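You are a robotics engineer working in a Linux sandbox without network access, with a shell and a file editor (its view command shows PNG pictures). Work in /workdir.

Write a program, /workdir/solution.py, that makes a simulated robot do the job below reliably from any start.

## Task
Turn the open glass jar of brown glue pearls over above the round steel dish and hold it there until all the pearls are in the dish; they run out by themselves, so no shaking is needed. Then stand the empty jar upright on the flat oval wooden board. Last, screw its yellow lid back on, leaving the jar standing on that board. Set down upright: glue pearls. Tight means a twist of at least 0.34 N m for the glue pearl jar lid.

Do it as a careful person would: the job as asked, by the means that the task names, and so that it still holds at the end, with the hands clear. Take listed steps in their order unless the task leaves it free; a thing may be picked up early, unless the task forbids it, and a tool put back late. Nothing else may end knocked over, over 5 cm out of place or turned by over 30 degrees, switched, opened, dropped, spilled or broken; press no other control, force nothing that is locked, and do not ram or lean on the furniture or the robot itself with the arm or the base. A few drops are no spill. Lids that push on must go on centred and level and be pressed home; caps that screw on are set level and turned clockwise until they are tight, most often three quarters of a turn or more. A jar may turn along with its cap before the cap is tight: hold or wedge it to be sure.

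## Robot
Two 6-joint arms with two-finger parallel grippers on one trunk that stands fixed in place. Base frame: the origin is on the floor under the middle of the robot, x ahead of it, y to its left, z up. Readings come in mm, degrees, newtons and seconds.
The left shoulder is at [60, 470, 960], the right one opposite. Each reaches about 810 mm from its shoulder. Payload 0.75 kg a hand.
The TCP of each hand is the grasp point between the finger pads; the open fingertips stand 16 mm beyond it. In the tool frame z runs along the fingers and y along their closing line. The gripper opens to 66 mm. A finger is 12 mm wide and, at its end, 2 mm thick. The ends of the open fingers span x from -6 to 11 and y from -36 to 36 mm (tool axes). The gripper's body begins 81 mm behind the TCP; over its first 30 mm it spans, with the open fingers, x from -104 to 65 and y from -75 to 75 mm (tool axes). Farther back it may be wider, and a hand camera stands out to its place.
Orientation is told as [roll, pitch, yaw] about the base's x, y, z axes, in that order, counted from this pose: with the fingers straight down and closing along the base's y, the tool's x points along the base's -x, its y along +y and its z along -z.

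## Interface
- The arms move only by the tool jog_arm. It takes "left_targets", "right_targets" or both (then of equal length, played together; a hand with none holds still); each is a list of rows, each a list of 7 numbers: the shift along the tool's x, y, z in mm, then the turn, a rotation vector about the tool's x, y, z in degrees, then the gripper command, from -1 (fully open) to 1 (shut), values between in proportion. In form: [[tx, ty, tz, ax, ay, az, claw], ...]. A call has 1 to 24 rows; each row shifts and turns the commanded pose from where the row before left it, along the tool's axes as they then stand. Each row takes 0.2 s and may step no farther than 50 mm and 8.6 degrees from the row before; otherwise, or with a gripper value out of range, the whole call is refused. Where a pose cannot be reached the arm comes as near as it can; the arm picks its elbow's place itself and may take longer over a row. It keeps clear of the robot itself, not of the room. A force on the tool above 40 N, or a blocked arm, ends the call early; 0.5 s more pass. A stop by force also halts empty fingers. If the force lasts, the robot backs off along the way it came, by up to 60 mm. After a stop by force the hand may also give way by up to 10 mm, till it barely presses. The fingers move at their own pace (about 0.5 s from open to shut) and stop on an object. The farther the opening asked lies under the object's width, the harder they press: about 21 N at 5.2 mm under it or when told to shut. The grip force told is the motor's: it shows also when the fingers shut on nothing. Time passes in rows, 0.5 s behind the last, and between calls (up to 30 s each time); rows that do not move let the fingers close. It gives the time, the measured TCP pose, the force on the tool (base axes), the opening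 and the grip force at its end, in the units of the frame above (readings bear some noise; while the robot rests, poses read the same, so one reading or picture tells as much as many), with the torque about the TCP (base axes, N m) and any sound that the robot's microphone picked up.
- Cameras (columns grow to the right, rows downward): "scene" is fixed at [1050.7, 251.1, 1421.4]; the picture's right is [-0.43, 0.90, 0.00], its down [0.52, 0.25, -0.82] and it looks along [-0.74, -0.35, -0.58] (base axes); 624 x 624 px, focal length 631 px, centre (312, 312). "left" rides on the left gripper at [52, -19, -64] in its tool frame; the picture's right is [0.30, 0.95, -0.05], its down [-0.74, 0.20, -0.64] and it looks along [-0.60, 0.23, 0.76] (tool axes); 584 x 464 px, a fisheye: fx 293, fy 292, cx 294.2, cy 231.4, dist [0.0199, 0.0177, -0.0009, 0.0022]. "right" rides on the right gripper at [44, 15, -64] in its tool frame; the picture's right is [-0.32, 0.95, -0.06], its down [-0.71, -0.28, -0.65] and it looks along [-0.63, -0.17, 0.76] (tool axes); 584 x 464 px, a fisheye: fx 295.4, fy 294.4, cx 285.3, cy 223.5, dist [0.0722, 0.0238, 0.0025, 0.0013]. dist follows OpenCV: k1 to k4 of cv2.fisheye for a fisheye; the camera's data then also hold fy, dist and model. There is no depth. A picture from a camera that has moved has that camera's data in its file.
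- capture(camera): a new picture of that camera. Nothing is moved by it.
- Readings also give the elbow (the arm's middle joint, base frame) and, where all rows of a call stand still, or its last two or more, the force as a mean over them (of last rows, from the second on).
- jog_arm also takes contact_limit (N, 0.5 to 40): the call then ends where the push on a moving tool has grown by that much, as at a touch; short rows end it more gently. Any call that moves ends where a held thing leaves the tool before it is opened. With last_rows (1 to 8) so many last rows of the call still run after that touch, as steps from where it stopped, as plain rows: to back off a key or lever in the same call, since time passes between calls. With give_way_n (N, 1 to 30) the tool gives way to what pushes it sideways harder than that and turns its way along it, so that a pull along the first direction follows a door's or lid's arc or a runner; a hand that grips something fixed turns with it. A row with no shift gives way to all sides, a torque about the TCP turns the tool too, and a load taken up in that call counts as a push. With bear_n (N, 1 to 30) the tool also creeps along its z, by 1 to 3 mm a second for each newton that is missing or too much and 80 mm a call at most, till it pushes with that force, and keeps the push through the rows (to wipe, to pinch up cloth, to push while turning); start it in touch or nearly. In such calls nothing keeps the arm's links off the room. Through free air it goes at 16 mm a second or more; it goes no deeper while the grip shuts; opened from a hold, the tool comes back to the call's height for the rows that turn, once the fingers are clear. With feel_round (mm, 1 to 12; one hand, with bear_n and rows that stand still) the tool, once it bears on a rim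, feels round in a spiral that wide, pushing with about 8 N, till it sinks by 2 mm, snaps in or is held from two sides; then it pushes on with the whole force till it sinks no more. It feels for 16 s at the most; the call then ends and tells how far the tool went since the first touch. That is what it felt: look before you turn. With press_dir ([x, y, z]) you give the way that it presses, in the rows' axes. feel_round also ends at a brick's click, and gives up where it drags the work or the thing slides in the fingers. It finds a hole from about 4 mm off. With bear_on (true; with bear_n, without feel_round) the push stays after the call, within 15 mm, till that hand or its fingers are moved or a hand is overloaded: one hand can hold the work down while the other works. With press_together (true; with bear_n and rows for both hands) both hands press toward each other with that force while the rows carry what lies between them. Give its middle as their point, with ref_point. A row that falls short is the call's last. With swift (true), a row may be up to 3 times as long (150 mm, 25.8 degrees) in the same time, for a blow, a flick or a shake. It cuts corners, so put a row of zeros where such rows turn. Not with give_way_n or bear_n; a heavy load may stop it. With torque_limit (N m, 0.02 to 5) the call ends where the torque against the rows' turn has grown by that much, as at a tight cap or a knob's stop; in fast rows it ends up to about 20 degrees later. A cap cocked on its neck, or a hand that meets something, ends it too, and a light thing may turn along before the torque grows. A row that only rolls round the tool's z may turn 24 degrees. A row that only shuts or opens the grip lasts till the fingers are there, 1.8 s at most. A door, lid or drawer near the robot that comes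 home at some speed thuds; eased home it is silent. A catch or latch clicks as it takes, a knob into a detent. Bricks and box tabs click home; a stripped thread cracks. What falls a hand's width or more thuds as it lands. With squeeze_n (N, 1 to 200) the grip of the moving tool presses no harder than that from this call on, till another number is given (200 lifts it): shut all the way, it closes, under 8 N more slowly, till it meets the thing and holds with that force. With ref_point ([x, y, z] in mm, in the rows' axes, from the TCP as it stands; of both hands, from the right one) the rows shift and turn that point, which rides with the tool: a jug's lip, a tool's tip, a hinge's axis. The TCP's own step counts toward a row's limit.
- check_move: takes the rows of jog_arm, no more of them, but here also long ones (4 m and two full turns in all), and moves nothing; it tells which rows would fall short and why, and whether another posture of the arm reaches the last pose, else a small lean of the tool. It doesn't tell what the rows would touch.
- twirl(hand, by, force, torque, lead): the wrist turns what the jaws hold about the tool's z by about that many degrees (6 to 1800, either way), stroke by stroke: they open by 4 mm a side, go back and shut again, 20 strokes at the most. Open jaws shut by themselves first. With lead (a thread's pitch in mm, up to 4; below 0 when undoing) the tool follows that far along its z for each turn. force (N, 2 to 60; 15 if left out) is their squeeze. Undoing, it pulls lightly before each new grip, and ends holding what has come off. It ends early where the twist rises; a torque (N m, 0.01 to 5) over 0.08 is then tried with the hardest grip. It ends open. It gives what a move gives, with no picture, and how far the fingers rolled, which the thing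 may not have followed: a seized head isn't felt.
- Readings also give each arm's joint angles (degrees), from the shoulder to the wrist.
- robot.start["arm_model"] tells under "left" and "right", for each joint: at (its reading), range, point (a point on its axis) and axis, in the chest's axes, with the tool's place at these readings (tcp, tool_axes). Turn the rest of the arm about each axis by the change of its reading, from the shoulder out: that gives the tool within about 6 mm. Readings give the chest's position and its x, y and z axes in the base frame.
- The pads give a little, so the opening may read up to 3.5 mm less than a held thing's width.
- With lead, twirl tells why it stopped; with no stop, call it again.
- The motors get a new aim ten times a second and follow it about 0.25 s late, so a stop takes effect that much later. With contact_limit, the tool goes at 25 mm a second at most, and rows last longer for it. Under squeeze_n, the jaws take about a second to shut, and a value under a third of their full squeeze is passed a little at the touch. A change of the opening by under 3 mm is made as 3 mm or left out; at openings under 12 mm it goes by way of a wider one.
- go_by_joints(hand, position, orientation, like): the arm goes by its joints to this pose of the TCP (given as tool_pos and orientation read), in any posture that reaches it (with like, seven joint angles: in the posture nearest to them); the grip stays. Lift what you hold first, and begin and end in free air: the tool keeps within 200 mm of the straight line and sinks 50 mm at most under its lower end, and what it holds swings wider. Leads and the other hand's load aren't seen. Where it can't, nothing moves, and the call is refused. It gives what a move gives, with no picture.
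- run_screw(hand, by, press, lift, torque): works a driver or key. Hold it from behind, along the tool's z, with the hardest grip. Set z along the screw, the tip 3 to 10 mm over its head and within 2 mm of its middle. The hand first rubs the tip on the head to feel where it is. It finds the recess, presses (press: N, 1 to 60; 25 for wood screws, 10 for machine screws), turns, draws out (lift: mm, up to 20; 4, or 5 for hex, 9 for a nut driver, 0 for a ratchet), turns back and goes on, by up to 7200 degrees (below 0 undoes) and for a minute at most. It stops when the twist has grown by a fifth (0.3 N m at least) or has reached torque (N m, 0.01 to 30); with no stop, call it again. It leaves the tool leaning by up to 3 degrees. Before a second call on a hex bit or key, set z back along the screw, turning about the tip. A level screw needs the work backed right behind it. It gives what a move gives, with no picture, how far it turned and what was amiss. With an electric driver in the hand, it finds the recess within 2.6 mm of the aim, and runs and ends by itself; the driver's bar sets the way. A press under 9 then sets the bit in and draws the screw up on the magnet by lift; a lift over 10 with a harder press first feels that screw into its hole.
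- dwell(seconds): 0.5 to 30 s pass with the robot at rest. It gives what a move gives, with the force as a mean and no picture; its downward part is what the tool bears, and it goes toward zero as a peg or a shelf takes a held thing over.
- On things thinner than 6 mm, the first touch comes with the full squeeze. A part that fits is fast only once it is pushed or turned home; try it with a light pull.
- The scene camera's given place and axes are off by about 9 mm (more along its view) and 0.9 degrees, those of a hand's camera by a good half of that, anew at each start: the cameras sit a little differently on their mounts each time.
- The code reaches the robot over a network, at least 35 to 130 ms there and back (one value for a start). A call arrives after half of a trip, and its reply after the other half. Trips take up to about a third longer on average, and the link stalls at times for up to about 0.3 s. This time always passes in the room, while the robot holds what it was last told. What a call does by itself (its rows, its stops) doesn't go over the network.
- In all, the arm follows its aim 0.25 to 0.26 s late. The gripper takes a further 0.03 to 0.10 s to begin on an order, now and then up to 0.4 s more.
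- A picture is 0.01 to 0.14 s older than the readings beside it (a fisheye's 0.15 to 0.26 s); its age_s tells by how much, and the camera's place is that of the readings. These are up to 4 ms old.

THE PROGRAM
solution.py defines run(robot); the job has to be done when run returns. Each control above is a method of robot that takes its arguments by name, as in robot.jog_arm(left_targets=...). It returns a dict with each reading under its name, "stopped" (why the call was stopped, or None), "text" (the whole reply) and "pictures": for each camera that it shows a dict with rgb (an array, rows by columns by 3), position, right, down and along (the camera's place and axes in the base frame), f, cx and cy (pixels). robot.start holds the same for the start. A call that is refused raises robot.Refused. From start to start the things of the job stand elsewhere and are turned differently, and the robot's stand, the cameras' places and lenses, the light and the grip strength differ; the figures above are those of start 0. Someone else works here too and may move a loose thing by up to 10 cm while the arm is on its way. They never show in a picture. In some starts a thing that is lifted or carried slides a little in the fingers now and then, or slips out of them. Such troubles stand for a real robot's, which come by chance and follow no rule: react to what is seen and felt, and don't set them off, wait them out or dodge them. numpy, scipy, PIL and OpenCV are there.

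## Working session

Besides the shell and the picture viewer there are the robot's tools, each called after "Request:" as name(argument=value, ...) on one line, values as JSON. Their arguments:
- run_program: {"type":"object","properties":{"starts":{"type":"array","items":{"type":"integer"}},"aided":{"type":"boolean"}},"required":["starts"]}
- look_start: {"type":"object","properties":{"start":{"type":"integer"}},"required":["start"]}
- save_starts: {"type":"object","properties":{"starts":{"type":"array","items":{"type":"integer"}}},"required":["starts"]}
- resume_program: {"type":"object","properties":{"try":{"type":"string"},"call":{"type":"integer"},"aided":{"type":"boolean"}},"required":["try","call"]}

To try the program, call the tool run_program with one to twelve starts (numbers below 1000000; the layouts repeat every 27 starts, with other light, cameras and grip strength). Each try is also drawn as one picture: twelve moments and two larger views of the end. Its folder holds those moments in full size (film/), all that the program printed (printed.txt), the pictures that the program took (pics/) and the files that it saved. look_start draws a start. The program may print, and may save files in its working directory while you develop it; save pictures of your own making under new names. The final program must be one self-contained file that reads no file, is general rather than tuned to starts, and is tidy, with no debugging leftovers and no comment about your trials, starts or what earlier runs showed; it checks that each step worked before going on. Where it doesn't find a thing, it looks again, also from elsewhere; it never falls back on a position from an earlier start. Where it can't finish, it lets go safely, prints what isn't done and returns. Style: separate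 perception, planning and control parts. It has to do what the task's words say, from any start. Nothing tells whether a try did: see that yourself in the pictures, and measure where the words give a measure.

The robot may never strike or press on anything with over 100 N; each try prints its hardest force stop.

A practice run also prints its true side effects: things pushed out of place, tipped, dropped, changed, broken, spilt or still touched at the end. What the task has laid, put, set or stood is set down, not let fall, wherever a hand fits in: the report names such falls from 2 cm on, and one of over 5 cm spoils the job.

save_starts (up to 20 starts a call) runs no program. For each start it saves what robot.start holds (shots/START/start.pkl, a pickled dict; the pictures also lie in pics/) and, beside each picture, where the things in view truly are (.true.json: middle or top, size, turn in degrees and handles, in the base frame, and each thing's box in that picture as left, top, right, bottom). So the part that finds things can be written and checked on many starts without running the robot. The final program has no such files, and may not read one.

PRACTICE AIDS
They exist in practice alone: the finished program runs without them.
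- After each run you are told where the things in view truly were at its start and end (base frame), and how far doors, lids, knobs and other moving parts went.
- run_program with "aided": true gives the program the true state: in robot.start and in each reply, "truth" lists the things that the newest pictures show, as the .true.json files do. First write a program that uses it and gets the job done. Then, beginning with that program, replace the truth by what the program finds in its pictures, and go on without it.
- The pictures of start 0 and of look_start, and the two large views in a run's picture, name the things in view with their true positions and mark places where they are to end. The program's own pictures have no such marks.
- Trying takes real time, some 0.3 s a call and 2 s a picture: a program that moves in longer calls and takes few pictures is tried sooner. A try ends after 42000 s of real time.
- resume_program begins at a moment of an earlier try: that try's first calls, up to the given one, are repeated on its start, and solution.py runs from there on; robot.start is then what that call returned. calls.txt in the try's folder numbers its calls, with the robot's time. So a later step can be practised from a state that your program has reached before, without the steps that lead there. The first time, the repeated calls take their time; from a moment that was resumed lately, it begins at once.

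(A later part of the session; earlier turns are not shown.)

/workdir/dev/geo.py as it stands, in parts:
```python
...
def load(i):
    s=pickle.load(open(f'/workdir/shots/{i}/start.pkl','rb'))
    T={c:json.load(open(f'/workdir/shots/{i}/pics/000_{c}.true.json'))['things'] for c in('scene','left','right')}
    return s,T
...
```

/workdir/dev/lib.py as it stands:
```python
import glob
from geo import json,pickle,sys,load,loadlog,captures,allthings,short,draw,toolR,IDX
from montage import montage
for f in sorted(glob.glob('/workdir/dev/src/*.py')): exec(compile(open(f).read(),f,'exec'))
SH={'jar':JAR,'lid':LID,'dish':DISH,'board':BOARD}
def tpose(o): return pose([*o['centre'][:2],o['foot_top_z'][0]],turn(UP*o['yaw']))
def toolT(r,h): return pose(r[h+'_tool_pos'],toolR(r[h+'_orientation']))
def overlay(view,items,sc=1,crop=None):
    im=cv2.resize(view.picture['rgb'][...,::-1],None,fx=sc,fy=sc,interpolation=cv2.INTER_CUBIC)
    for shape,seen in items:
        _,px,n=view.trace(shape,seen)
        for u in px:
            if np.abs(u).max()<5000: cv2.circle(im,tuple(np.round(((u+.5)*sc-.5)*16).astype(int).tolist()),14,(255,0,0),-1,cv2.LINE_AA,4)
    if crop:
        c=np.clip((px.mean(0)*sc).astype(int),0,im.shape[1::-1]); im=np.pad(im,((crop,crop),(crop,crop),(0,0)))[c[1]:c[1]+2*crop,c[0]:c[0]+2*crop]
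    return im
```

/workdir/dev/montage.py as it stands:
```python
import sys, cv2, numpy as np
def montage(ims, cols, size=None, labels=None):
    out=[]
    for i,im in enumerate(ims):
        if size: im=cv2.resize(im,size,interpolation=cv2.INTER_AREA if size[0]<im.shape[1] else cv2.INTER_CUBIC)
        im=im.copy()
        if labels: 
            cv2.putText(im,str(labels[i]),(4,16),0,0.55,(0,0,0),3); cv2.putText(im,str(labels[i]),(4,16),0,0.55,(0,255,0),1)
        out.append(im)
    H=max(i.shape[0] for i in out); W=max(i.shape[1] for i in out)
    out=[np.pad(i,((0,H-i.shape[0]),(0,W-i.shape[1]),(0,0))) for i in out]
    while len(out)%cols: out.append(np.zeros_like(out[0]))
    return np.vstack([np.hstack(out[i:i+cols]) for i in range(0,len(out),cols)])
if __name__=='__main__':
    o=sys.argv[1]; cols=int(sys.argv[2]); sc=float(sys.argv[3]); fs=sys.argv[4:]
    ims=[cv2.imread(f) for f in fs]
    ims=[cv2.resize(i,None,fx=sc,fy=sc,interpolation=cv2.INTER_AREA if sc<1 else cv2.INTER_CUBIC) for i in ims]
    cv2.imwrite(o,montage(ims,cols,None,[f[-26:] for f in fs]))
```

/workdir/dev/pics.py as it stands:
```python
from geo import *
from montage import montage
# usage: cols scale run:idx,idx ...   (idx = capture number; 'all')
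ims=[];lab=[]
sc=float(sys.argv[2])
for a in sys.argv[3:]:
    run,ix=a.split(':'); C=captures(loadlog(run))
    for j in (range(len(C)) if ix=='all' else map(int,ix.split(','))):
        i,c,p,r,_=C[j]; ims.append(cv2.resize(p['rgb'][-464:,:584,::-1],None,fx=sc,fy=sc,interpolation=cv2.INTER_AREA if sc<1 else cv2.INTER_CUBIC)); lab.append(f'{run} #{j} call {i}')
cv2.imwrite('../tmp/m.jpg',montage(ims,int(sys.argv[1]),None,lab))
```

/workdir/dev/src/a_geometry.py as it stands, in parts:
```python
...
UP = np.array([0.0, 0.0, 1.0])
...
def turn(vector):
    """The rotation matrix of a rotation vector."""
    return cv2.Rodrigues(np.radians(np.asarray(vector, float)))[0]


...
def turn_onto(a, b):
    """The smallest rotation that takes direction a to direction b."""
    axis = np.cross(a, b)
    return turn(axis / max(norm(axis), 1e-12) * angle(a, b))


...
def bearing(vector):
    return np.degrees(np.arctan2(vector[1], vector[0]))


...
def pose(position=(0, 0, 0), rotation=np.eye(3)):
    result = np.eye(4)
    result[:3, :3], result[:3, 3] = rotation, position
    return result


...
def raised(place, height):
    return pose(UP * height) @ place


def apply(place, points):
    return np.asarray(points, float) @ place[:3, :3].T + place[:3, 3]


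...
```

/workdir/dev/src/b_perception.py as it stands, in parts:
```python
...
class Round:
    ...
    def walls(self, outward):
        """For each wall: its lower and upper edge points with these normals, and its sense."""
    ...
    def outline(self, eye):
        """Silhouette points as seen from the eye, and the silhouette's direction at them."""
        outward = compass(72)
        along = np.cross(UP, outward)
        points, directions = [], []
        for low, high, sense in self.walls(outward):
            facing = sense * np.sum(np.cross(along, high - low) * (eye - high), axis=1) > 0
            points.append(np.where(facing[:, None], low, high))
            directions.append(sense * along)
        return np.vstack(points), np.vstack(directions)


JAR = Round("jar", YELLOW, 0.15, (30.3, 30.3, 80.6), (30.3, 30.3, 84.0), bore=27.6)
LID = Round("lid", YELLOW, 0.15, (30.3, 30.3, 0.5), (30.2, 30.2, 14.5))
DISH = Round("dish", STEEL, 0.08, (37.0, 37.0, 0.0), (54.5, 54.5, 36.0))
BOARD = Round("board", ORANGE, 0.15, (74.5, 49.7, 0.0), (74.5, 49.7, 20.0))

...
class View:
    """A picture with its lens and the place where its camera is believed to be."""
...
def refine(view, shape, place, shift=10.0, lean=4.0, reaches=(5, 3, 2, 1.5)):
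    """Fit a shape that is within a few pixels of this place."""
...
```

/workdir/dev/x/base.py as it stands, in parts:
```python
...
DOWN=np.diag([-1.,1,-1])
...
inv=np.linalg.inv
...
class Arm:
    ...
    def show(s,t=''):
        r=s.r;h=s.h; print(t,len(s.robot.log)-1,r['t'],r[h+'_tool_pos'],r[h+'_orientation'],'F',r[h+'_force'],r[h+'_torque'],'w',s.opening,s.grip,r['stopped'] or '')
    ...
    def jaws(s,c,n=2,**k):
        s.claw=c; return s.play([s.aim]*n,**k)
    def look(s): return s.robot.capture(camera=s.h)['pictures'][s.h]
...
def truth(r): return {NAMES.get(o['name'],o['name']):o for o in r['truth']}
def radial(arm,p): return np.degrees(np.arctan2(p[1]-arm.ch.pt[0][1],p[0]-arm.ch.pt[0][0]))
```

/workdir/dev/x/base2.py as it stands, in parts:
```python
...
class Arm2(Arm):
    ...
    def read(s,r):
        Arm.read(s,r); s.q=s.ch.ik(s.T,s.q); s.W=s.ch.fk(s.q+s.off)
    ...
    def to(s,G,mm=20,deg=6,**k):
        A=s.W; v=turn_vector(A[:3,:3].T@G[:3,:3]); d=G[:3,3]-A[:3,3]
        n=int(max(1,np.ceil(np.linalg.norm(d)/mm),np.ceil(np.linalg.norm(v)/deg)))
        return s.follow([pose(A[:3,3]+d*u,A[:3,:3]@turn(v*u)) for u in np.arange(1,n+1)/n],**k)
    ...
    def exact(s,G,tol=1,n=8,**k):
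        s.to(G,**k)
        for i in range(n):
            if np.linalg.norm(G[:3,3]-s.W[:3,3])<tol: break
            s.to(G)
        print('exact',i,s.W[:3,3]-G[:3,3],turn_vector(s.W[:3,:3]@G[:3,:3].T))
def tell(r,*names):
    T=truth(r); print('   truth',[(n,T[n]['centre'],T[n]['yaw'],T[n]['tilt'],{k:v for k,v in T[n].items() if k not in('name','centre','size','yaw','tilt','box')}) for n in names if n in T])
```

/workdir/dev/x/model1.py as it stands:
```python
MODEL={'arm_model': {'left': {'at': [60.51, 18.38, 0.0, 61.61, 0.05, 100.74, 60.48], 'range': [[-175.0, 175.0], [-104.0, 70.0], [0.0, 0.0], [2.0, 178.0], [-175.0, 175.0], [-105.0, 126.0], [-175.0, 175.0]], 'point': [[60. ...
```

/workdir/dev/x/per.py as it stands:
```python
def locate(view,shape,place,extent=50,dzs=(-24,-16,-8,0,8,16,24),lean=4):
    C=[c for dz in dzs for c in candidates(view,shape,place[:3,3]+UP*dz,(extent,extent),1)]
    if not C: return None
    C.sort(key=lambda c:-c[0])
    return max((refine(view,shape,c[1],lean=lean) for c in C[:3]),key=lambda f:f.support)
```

Request:
run_program(starts=[1], aided=true)

```text
start 1: the program ran to its end; ended at 66 s after 51 calls; force stops 0; side effects: pearl jar is still touched; picture: runs/007_start1/film.png
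truly, at the start (base frame, mm): glue pearl jar middle [336.0, -169.0, 847.0], turned 7.0 degrees; screw dish middle [458.0, -232.0, 816.0], turned 113.0 degrees; oval beech plaque middle [453.0, 75.0, 809.0], turned 111.0 degrees; glue pearl jar lid middle [418.0, 257.0, 805.0], turned -52.0 degrees; turner wax stick middle [566.0, -13.0, 808.0], turned 142.0 degrees
truly, at the end (base frame, mm): glue pearl jar middle [459.0, -229.0, 895.0], turned -9.0 degrees; screw dish middle [458.0, -232.0, 816.0], turned 113.0 degrees; oval beech plaque middle [453.0, 75.0, 809.0], turned 111.0 degrees; glue pearl jar lid middle [418.0, 257.0, 805.0], turned -52.0 degrees; turner wax stick middle [566.0, -13.0, 808.0], turned 142.0 degrees; crepe rubber cleaning stick middle [625.0, 268.0, 815.0], turned 96.0 degrees
5.8] [-0.38, -0.05, -0.31] w 66.1 0.1 
 11 17.7 [324.2, -168.7, 889.7] [7.2, 63.2, -90.7] F [-4.6, -1.3, -0.3] [0.04, -0.03, -0.12] w 53.6 22.1 
   truth [('jar', [334.0, -169.0, 847.0], 7.0, 0, {'foot_top_z': [798.0, 896.0]})]
 14 20.0 [327.7, -171.9, 941.1] [7.7, 62.8, -91.6] F [3.0, -0.9, -11.5] [0.32, 0.13, 0.16] w 53.6 21.7 
   truth [('jar', [337.0, -172.0, 900.0], 6.0, 0, {'foot_top_z': [851.0, 949.0]})]
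 16 22.5 [443.5, -226.8, 942.2] [5.6, 62.7, -103.7] F [-13.6, -2.2, 0.7] [0.27, 0.03, 0.17] w 53.6 21.8 
[ 13.25  11.22 123.08  91.12  48.12  50.59]
rho 60 tau 53 18 28.2 [464.4, -233.5, 917.8] [60.6, 23.7, -34.8] F [-12.7, -1.7, 2.2] [-0.31, 0.06, -0.1] w 53.2 21.5 
   truth [('jar', [506.0, -243.0, 892.0], 32.0, 53, {'foot_top_z': [824.0, 961.0]})]
rho 80 tau 71 22 32.2 [464.2, -229.6, 904.0] [63.2, 5.4, -23.7] F [-8.1, -1.9, 2.8] [-0.44, 0.11, -0.26] w 53.2 20.7 
   truth [('jar', [512.0, -235.0, 890.0], 62.0, 70, {'foot_top_z': [826.0, 953.0]})]
rho 100 tau 87 26 36.1 [464.5, -227.5, 891.8] [62.4, -12.4, -14.6] F [-2.1, -1.5, 3.2] [-0.25, 0.13, -0.07] w 53.2 21.2 
   truth [('jar', [515.0, -229.0, 889.0], 91.0, 86, {'foot_top_z': [835.0, 943.0]})]
rho 120 tau 105 30 40.0 [463.6, -225.5, 888.4] [63.9, -30.6, -6.6] F [3.6, 0.8, 4.2] [-0.45, 0.15, -0.14] w 53.2 21.0 
   truth [('jar', [513.0, -221.0, 898.0], 115.0, 104, {'foot_top_z': [837.0, 959.0]})]
rho 140 tau 122 34 44.0 [459.0, -223.1, 887.9] [62.0, -50.0, 1.1] F [1.8, 1.3, 3.0] [-0.56, 0.2, -0.19] w 53.2 21.4 
   truth [('jar', [502.0, -212.0, 908.0], 131.0, 119, {'foot_top_z': [841.0, 975.0]})]
rho 160 tau 137 38 47.9 [455.0, -220.2, 890.6] [51.5, -69.5, 16.2] F [5.0, 0.8, 4.5] [-0.53, 0.21, -0.12] w 52.8 21.0 
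   truth [('jar', [488.0, -205.0, 919.0], 140.0, 134, {'foot_top_z': [855.0, 984.0]})]
rho 180 tau 146 42 52.0 [448.6, -219.1, 888.6] [-22.0, -80.9, 91.7] F [3.2, 1.8, 4.8] [-0.52, 0.19, -0.1] w 52.8 20.9 
   truth [('jar', [470.0, -200.0, 922.0], 144.0, 142, {'foot_top_z': [856.0, 987.0]})]
   truth [('jar', [470.0, -200.0, 922.0], 144.0, 142, {'foot_top_z': [856.0, 987.0]}), ('dish', [458.0, -232.0, 816.0], 113.0, 0, {'foot_top_z': [798.0, 834.0]})]
[  11.67   29.81  125.63  116.66   69.27 -161.42]
 49 65.3 [448.1, -231.0, 941.8] [6.9, 62.6, -103.3] F [16.3, 2.6, -7.6] [0.19, 0.04, 0.22] w 52.8 21.0 
   truth [('jar', [459.0, -229.0, 895.0], -9.0, 8, {'foot_top_z': [841.0, 950.0]})]
{'truth', 'arm_model', 'pictures', 'chest position', 'text', 'chest axes', 'taken', 't', 'stopped'}
```

```bash
cd /workdir; head -17 runs/007_start1/printed.txt; cd dev; python3 pics.py 5 0.6 007_start1:0,1,2,3,6,7,8,9,10,11,12,13,14,15,16,17,18,19,20,21
```

```text
exact 3 [-0.08  0.24  0.37] [-0.03 -0.04  0.17]
exact 2 [-0.69  0.16 -0.38] [-0.23 -0.12  0.35]
 10 16.2 [324.2, -168.6, 889.4] [7.4, 63.2, -90.7] F [-4.4, -0.8, -5.8] [-0.38, -0.05, -0.31] w 66.1 0.1 
 11 17.7 [324.2, -168.7, 889.7] [7.2, 63.2, -90.7] F [-4.6, -1.3, -0.3] [0.04, -0.03, -0.12] w 53.6 22.1 
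   truth [('jar', [334.0, -169.0, 847.0], 7.0, 0, {'foot_top_z': [798.0, 896.0]})]
 14 20.0 [327.7, -171.9, 941.1] [7.7, 62.8, -91.6] F [3.0, -0.9, -11.5] [0.32, 0.13, 0.16] w 53.6 21.7 
   truth [('jar', [337.0, -172.0, 900.0], 6.0, 0, {'foot_top_z': [851.0, 949.0]})]
 16 22.5 [443.5, -226.8, 942.2] [5.6, 62.7, -103.7] F [-13.6, -2.2, 0.7] [0.27, 0.03, 0.17] w 53.6 21.8 
[ 13.25  11.22 123.08  91.12  48.12  50.59]
rho 60 tau 53 18 28.2 [464.4, -233.5, 917.8] [60.6, 23.7, -34.8] F [-12.7, -1.7, 2.2] [-0.31, 0.06, -0.1] w 53.2 21.5 
   truth [('jar', [506.0, -243.0, 892.0], 32.0, 53, {'foot_top_z': [824.0, 961.0]})]
rho 80 tau 71 22 32.2 [464.2, -229.6, 904.0] [63.2, 5.4, -23.7] F [-8.1, -1.9, 2.8] [-0.44, 0.11, -0.26] w 53.2 20.7 
   truth [('jar', [512.0, -235.0, 890.0], 62.0, 70, {'foot_top_z': [826.0, 953.0]})]
rho 100 tau 87 26 36.1 [464.5, -227.5, 891.8] [62.4, -12.4, -14.6] F [-2.1, -1.5, 3.2] [-0.25, 0.13, -0.07] w 53.2 21.2 
   truth [('jar', [515.0, -229.0, 889.0], 91.0, 86, {'foot_top_z': [835.0, 943.0]})]
rho 120 tau 105 30 40.0 [463.6, -225.5, 888.4] [63.9, -30.6, -6.6] F [3.6, 0.8, 4.2] [-0.45, 0.15, -0.14] w 53.2 21.0 
   truth [('jar', [513.0, -221.0, 898.0], 115.0, 104, {'foot_top_z': [837.0, 959.0]})]
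```

View /workdir/tmp/m.jpg

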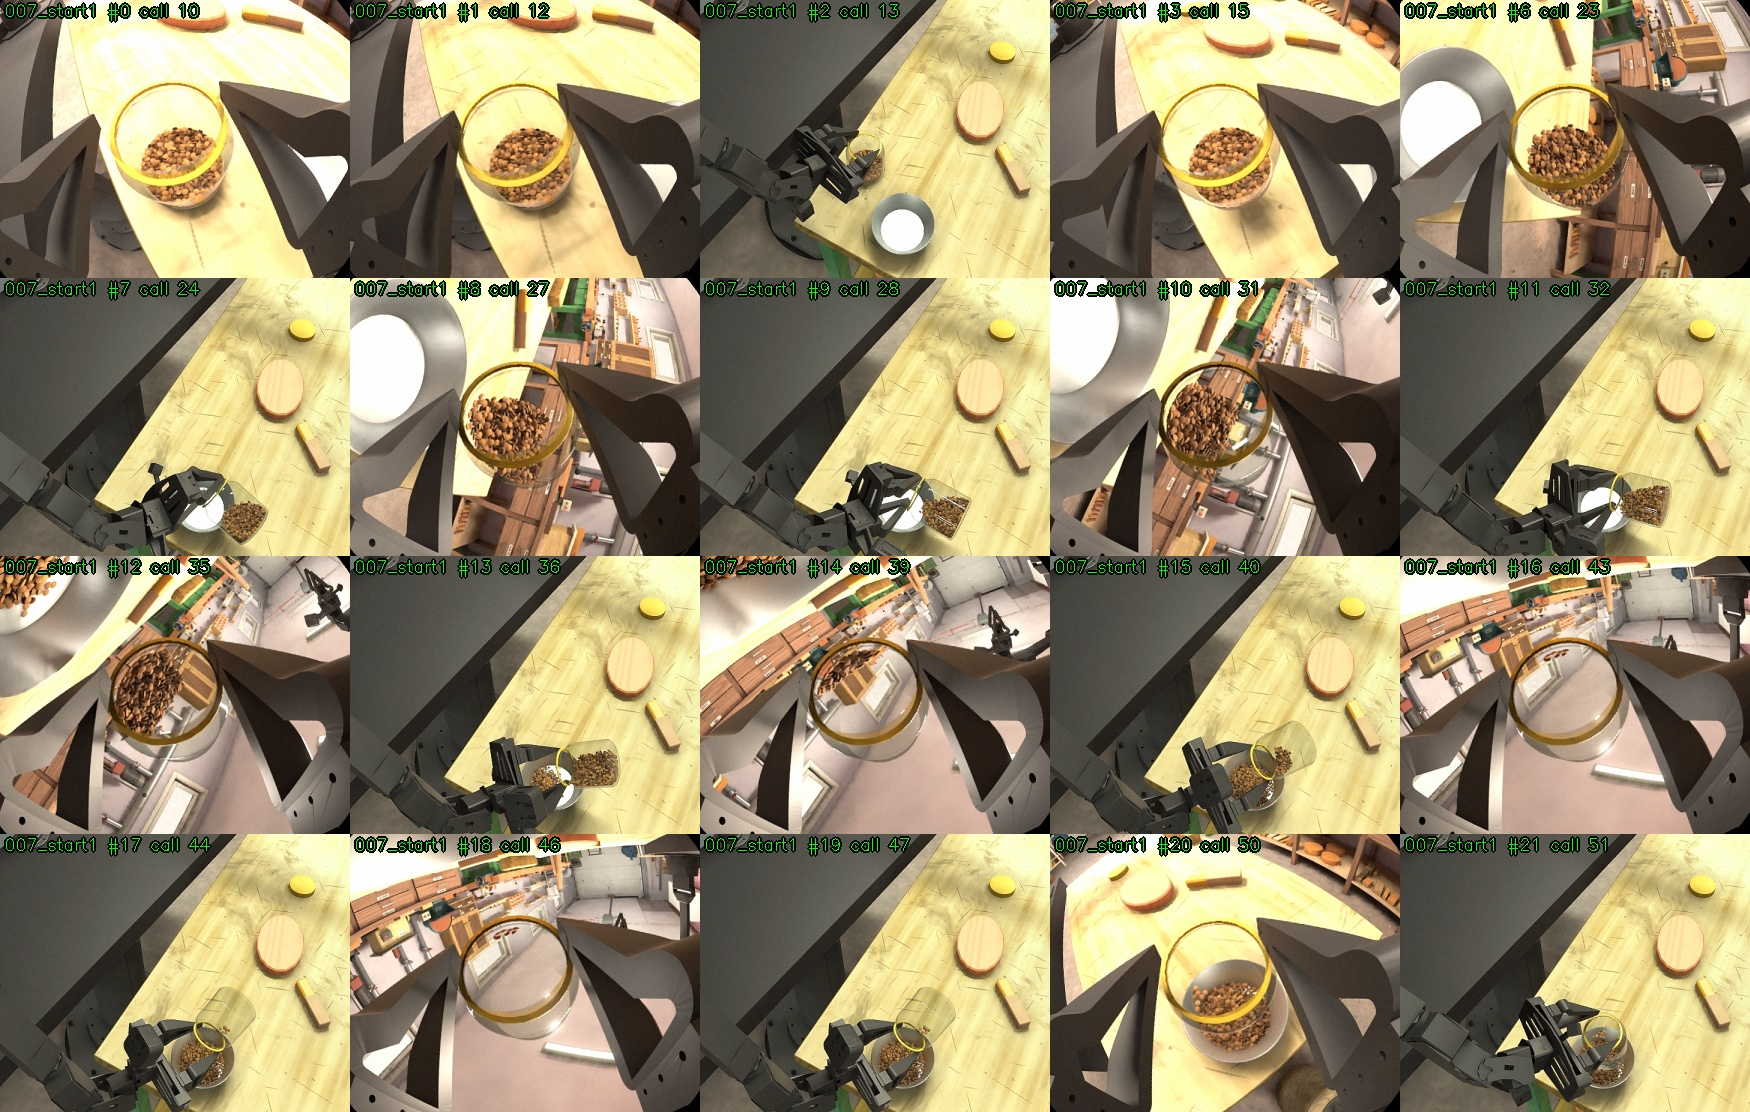

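```bash
cd /workdir/dev; python3 - <<'E'
s=open('src/b_perception.py').read()
s=s.replace('''        points, directions = [], []
        for low, high, sense in self.walls(outward):
            facing = sense * np.sum(np.cross(along, high - low) * (eye - high), axis=1) > 0
            points.append(np.where(facing[:, None], low, high))
            directions.append(sense * along)
        return np.vstack(points), np.vstack(directions)


JAR''','''        low, high, _ = next(self.walls(outward))
        facing = np.sum(np.cross(along, high - low) * (eye - high), axis=1) > 0
        return np.where(facing[:, None], low, high), along


JAR''')
s=s.replace("(30.3, 30.3, 80.6), (30.3, 30.3, 84.0), bore=27.6","(30.4, 30.4, 81.3), (30.4, 30.4, 83.2), bore=27.3").replace("(74.5, 49.7, 0.0), (74.5, 49.7, 20.0)","(73.7, 48.9, 1.0), (73.7, 48.9, 19.5)").replace("(54.5, 54.5, 36.0)","(54.8, 54.8, 36.0)")
open('src/b_perception.py','w').write(s)
E
cat > t11.py <<'E'
from lib import *
A,s,V=pickle.load(open('/workdir/tmp/sfm_005_start1.pkl','rb'))
M={v['h']:v['M'].tolist() for v in V if v['M'] is not None}
open('x/model1.py','a').write('MOUNT='+repr(M)+'\n')
E
python3 t11.py
cat > x/see.py <<'E'
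def see(A,shape,guess,lean=8):
    v=View(A.look(),A.W@np.array(MOUNT[A.h])); f=locate(v,shape,guess,extent=20,dzs=(-6,-3,0,3,6),lean=lean)
    f=refine(v,shape,v.place@f.seen,lean=lean,reaches=(8,4,2,1.5)); W=v.place@f.seen
    print('see',shape.name,round(f.support,2),apply(W,UP*shape.high[2]),np.degrees(W[:2,2]),'in hand',apply(inv(A.W)@W,UP*shape.high[2])); return W
E
cat > x/e4.py <<'E'
def run(robot):
    T=truth(robot.capture(camera='scene')); jar=np.array(T['jar']['centre']); board=np.array(T['board']['centre']); lid=np.array(T['lid']['centre']); zt=T['board']['foot_top_z'][0]
    J,L=Arm2(robot,'right',1,MODEL),Arm2(robot,'left',1,MODEL)
    W=see(J,JAR,pose(jar-UP*49)); W[:3,:3]=turn_onto(UP,W[:3,2])@turn(UP*bearing(J.W[:3,2])); H=inv(J.W)@W
    yaw=radial(J,board)+30; B=pose(np.r_[board[:2],zt+22],turn(UP*yaw)); G=B@inv(H)
    J.to(raised(G,40)); J.exact(raised(G,10)); tell(J.r,'jar')
    for d in(6,3,0,-3,-6):
        J.to(raised(G,d)); J.show(f'{d} {J.W[2,3]-G[2,3]:.1f}'); tell(J.r,'jar')
    J.to(raised(J.W,0.5)); J.show()
    J.jaws(-1); tell(J.r,'jar'); J.to(pose(-B[:3,0]*45+UP*10)@J.W,mm=10); tell(J.r,'jar'); J.to(pose(-B[:3,0]*150+UP*80)@J.W)
    RL=turn(UP*radial(L,lid))@DOWN; P=pose(np.r_[lid[:2],zt]); grasp=pose(UP*21.5,RL)@pose([-1,0,0])
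    L.exact(raised(P@grasp,30)); P=pose(see(L,LID,P,lean=.5)[:3,3])
    L.exact(P@grasp@pose([15,0,0]),mm=8); L.exact(P@grasp,mm=5); see(L,LID,P,lean=.5); L.jaws(1,3); L.show(); tell(L.r,'lid')
    L.to(raised(L.W,140),mm=12); W=see(L,LID,L.W@inv(grasp)); tell(L.r,'lid')
    T=truth(robot.capture(camera='scene')); jar=np.array(T['jar']['centre']); RL=turn(UP*radial(L,jar))@DOWN; h=(inv(L.W)@W)[:3,3]
    G=pose(jar+UP*49,RL)@pose(-h); L.to(raised(G,25)); L.exact(raised(G,20)); see(L,JAR,pose(jar-UP*49),lean=.5); tell(L.r,'lid','jar')
    L.exact(raised(G,4),tol=.8); see(L,JAR,pose(jar-UP*49),lean=.5); tell(L.r,'lid','jar')
    for d in(1,-2,-5,-8,-11,-14):
        L.to(raised(G,d)); L.show(f'{d} {L.W[:3,3]-G[:3,3]}'); tell(L.r,'lid','jar')
    L.look(); robot.capture(camera='scene')
E
cat > mk.sh <<'E'
cd /workdir/dev; cat src/a_geometry.py src/b_perception.py x/per.py x/base.py x/base2.py x/model1.py x/see.py x/$1.py rec.py > ../solution.py
E
sh mk.sh e4
```

```text
(no output)
```

Request:
resume_program(try="runs/007_start1", call=49, aided=true)

```text
start 1: the program ran to its end; ended at 123 s after 61 calls; force stops 0; side effects: pearl jar/cap is still touched; picture: runs/008_start1/film.png
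truly, at the start (base frame, mm): glue pearl jar middle [336.0, -169.0, 847.0], turned 7.0 degrees; screw dish middle [458.0, -232.0, 816.0], turned 113.0 degrees; oval beech plaque middle [453.0, 75.0, 809.0], turned 111.0 degrees; glue pearl jar lid middle [418.0, 257.0, 805.0], turned -52.0 degrees; turner wax stick middle [566.0, -13.0, 808.0], turned 142.0 degrees
truly, at the end (base frame, mm): glue pearl jar middle [455.0, 85.0, 869.0], turned 9.0 degrees; screw dish middle [458.0, -232.0, 816.0], turned 113.0 degrees; oval beech plaque middle [453.0, 75.0, 809.0], turned 111.0 degrees; glue pearl jar lid middle [453.0, 82.0, 924.0], turned -66.0 degrees; turner wax stick middle [566.0, -13.0, 808.0], turned 142.0 degrees; crepe rubber cleaning stick middle [625.0, 268.0, 815.0], turned 96.0 degrees
3, 0.02] w 59.7 21.7 
   truth [('lid', [419.0, 258.0, 806.0], -53.0, 0, {'foot_top_z': [798.0, 813.0]})]
see lid 0.99 [416.56 261.12 950.8 ] [0.46 0.45] in hand [0.42 0.25 7.  ]
   truth [('lid', [416.0, 259.0, 943.0], -53.0, 0, {'foot_top_z': [935.0, 951.0]})]
exact 7 [ 0.2   1.62 -2.42] [ 0.36 -0.02  0.07]
see jar 0.35 [456.4   87.2  912.68] [-0.18  0.09] in hand [-0.26  1.24 44.41]
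   truth [('lid', [452.0, 85.0, 941.0], -66.0, 0, {'foot_top_z': [934.0, 949.0]}), ('jar', [455.0, 85.0, 869.0], 9.0, 0, {'foot_top_z': [820.0, 918.0]})]
exact 1 [-0.21 -0.48  0.6 ] [-0.07 -0.16  0.03]
see jar 0.9 [455.33  84.31 936.66] [0.36 0.14] in hand [-0.14  0.41  7.45]
   truth [('lid', [452.0, 83.0, 928.0], -66.0, 1, {'foot_top_z': [921.0, 936.0]}), ('jar', [455.0, 85.0, 869.0], 9.0, 0, {'foot_top_z': [820.0, 918.0]})]
1 [ 0.09 -0.67  3.81] 54 118.8 [453.6, 83.4, 940.7] [1.0, 0.5, -45.8] F [12.4, -12.7, 4.3] [0.17, 0.31, 0.03] w 59.7 22.2 
   truth [('lid', [452.0, 82.0, 927.0], -66.0, 1, {'foot_top_z': [919.0, 935.0]}), ('jar', [455.0, 85.0, 869.0], 9.0, 0, {'foot_top_z': [820.0, 918.0]})]
-2 [ 0.79 -0.87  1.32] 55 119.6 [454.3, 83.2, 938.2] [1.0, 0.2, -45.5] F [14.3, -15.6, 13.7] [0.45, 0.24, -0.05] w 59.7 22.5 
   truth [('lid', [453.0, 82.0, 925.0], -66.0, 0, {'foot_top_z': [918.0, 933.0]}), ('jar', [455.0, 85.0, 869.0], 9.0, 0, {'foot_top_z': [820.0, 918.0]})]
-5 [ 0.88 -0.76  1.33] 56 120.4 [454.4, 83.3, 938.2] [0.8, 0.0, -45.4] F [10.7, -11.3, 15.7] [0.39, -0.08, 0.05] w 59.7 21.7 
   truth [('lid', [453.0, 82.0, 925.0], -66.0, 0, {'foot_top_z': [918.0, 933.0]}), ('jar', [455.0, 85.0, 869.0], 9.0, 0, {'foot_top_z': [820.0, 918.0]})]
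-8 [ 1.27 -0.55  1.23] 57 121.2 [454.8, 83.5, 938.1] [0.9, -0.3, -45.7] F [-0.2, -0.9, 15.5] [0.12, -0.06, 0.03] w 59.7 22.3 
   truth [('lid', [453.0, 82.0, 925.0], -66.0, 0, {'foot_top_z': [918.0, 933.0]}), ('jar', [455.0, 85.0, 869.0], 9.0, 0, {'foot_top_z': [820.0, 918.0]})]
-11 [ 0.84 -0.53 -0.79] 58 122.0 [454.4, 83.5, 936.1] [1.2, -0.7, -45.5] F [13.5, -12.8, 25.5] [0.41, 0.11, 0.02] w 59.7 22.1 
   truth [('lid', [453.0, 82.0, 924.0], -66.0, 3, {'foot_top_z': [915.0, 934.0]}), ('jar', [455.0, 85.0, 869.0], 9.0, 0, {'foot_top_z': [820.0, 918.0]})]
-14 [ 0.75 -0.53 -1.08] 59 122.8 [454.3, 83.5, 935.8] [1.0, -0.7, -45.6] F [-13.6, 11.7, 22.2] [0.01, -0.68, 0.03] w 59.7 21.7 
   truth [('lid', [453.0, 82.0, 924.0], -66.0, 3, {'foot_top_z': [915.0, 934.0]}), ('jar', [455.0, 85.0, 869.0], 9.0, 0, {'foot_top_z': [820.0, 918.0]})]
```

```bash
cd /workdir; ls runs | tail -1; head -32 runs/008*/printed.txt
```

```text
008_start1
see jar 0.76 [ 458.05 -232.95  929.25] [ 0.85 -3.14] in hand [-11.95  -0.15  13.43]
exact 6 [-0.35  0.64 -0.49] [ 0.   -0.31  0.47]
   truth [('jar', [451.0, 79.0, 878.0], 10.0, 6, {'foot_top_z': [824.0, 932.0]})]
6 7.9 11 76.1 [443.3, 74.6, 921.5] [11.8, 59.1, -82.1] F [10.9, 10.0, -1.2] [-0.09, 0.09, 0.48] w 52.8 21.0 
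   truth [('jar', [454.0, 78.0, 876.0], 9.0, 6, {'foot_top_z': [822.0, 930.0]})]
3 7.6 12 77.1 [441.0, 75.3, 921.2] [11.6, 59.9, -81.9] F [5.0, 5.6, -0.8] [-0.01, -0.18, -0.43] w 52.8 20.8 
   truth [('jar', [451.0, 79.0, 876.0], 9.0, 7, {'foot_top_z': [821.0, 930.0]})]
0 4.4 13 77.9 [439.9, 74.1, 918.0] [11.7, 59.3, -81.4] F [-16.7, -16.0, 1.7] [0.04, -0.1, -0.49] w 52.8 21.1 
   truth [('jar', [450.0, 78.0, 872.0], 9.0, 6, {'foot_top_z': [818.0, 926.0]})]
-3 2.7 14 78.8 [442.0, 77.5, 916.3] [11.7, 59.6, -81.6] F [-13.5, -16.6, 4.3] [-0.16, 0.23, 0.5] w 53.2 20.8 
   truth [('jar', [452.0, 80.0, 871.0], 9.0, 5, {'foot_top_z': [818.0, 924.0]})]
-6 2.9 15 79.6 [442.6, 78.1, 916.5] [12.1, 60.5, -81.4] F [4.9, 6.2, 8.5] [-0.06, 0.12, 0.08] w 52.8 21.0 
   truth [('jar', [453.0, 81.0, 871.0], 9.0, 5, {'foot_top_z': [818.0, 924.0]})]
 16 80.4 [442.5, 78.0, 916.4] [12.1, 60.7, -81.4] F [8.5, 8.6, 6.4] [-0.07, 0.16, 0.09] w 52.8 20.7 
   truth [('jar', [455.0, 85.0, 869.0], 9.0, 0, {'foot_top_z': [820.0, 918.0]})]
   truth [('jar', [455.0, 85.0, 869.0], 9.0, 0, {'foot_top_z': [820.0, 918.0]})]
exact 2 [-0.2   0.28 -0.19] [ 0.45  0.11 -0.34]
see lid 0.96 [417.73 260.25 813.59] [-0.23  0.62] in hand [ 2.39  2.3  35.75]
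exact 7 [-0.1  -2.72  1.1 ] [-0.3   0.11  0.06]
exact 1 [-0.11 -0.44  0.58] [0.01 0.27 0.14]
see lid 1.0 [418.08 259.61 813.85] [-0.    0.55] in hand [0.6  0.18 7.32]
 36 102.4 [419.4, 259.2, 819.5] [0.5, 0.8, -32.7] F [-7.6, 5.7, 2.0] [-0.26, -0.3, 0.02] w 59.7 21.7 
   truth [('lid', [419.0, 258.0, 806.0], -53.0, 0, {'foot_top_z': [798.0, 813.0]})]
see lid 0.99 [416.56 261.12 950.8 ] [0.46 0.45] in hand [0.42 0.25 7.  ]
   truth [('lid', [416.0, 259.0, 943.0], -53.0, 0, {'foot_top_z': [935.0, 951.0]})]
exact 7 [ 0.2   1.62 -2.42] [ 0.36 -0.02  0.07]
see jar 0.35 [456.4   87.2  912.68] [-0.18  0.09] in hand [-0.26  1.24 44.41]
   truth [('lid', [452.0, 85.0, 941.0], -66.0, 0, {'foot_top_z': [934.0, 949.0]}), ('jar', [455.0, 85.0, 869.0], 9.0, 0, {'foot_top_z': [820.0, 918.0]})]
exact 1 [-0.21 -0.48  0.6 ] [-0.07 -0.16  0.03]
see jar 0.9 [455.33  84.31 936.66] [0.36 0.14] in hand [-0.14  0.41  7.45]
   truth [('lid', [452.0, 83.0, 928.0], -66.0, 1, {'foot_top_z': [921.0, 936.0]}), ('jar', [455.0, 85.0, 869.0], 9.0, 0, {'foot_top_z': [820.0, 918.0]})]
1 [ 0.09 -0.67  3.81] 54 118.8 [453.6, 83.4, 940.7] [1.0, 0.5, -45.8] F [12.4, -12.7, 4.3] [0.17, 0.31, 0.03] w 59.7 22.2 
```

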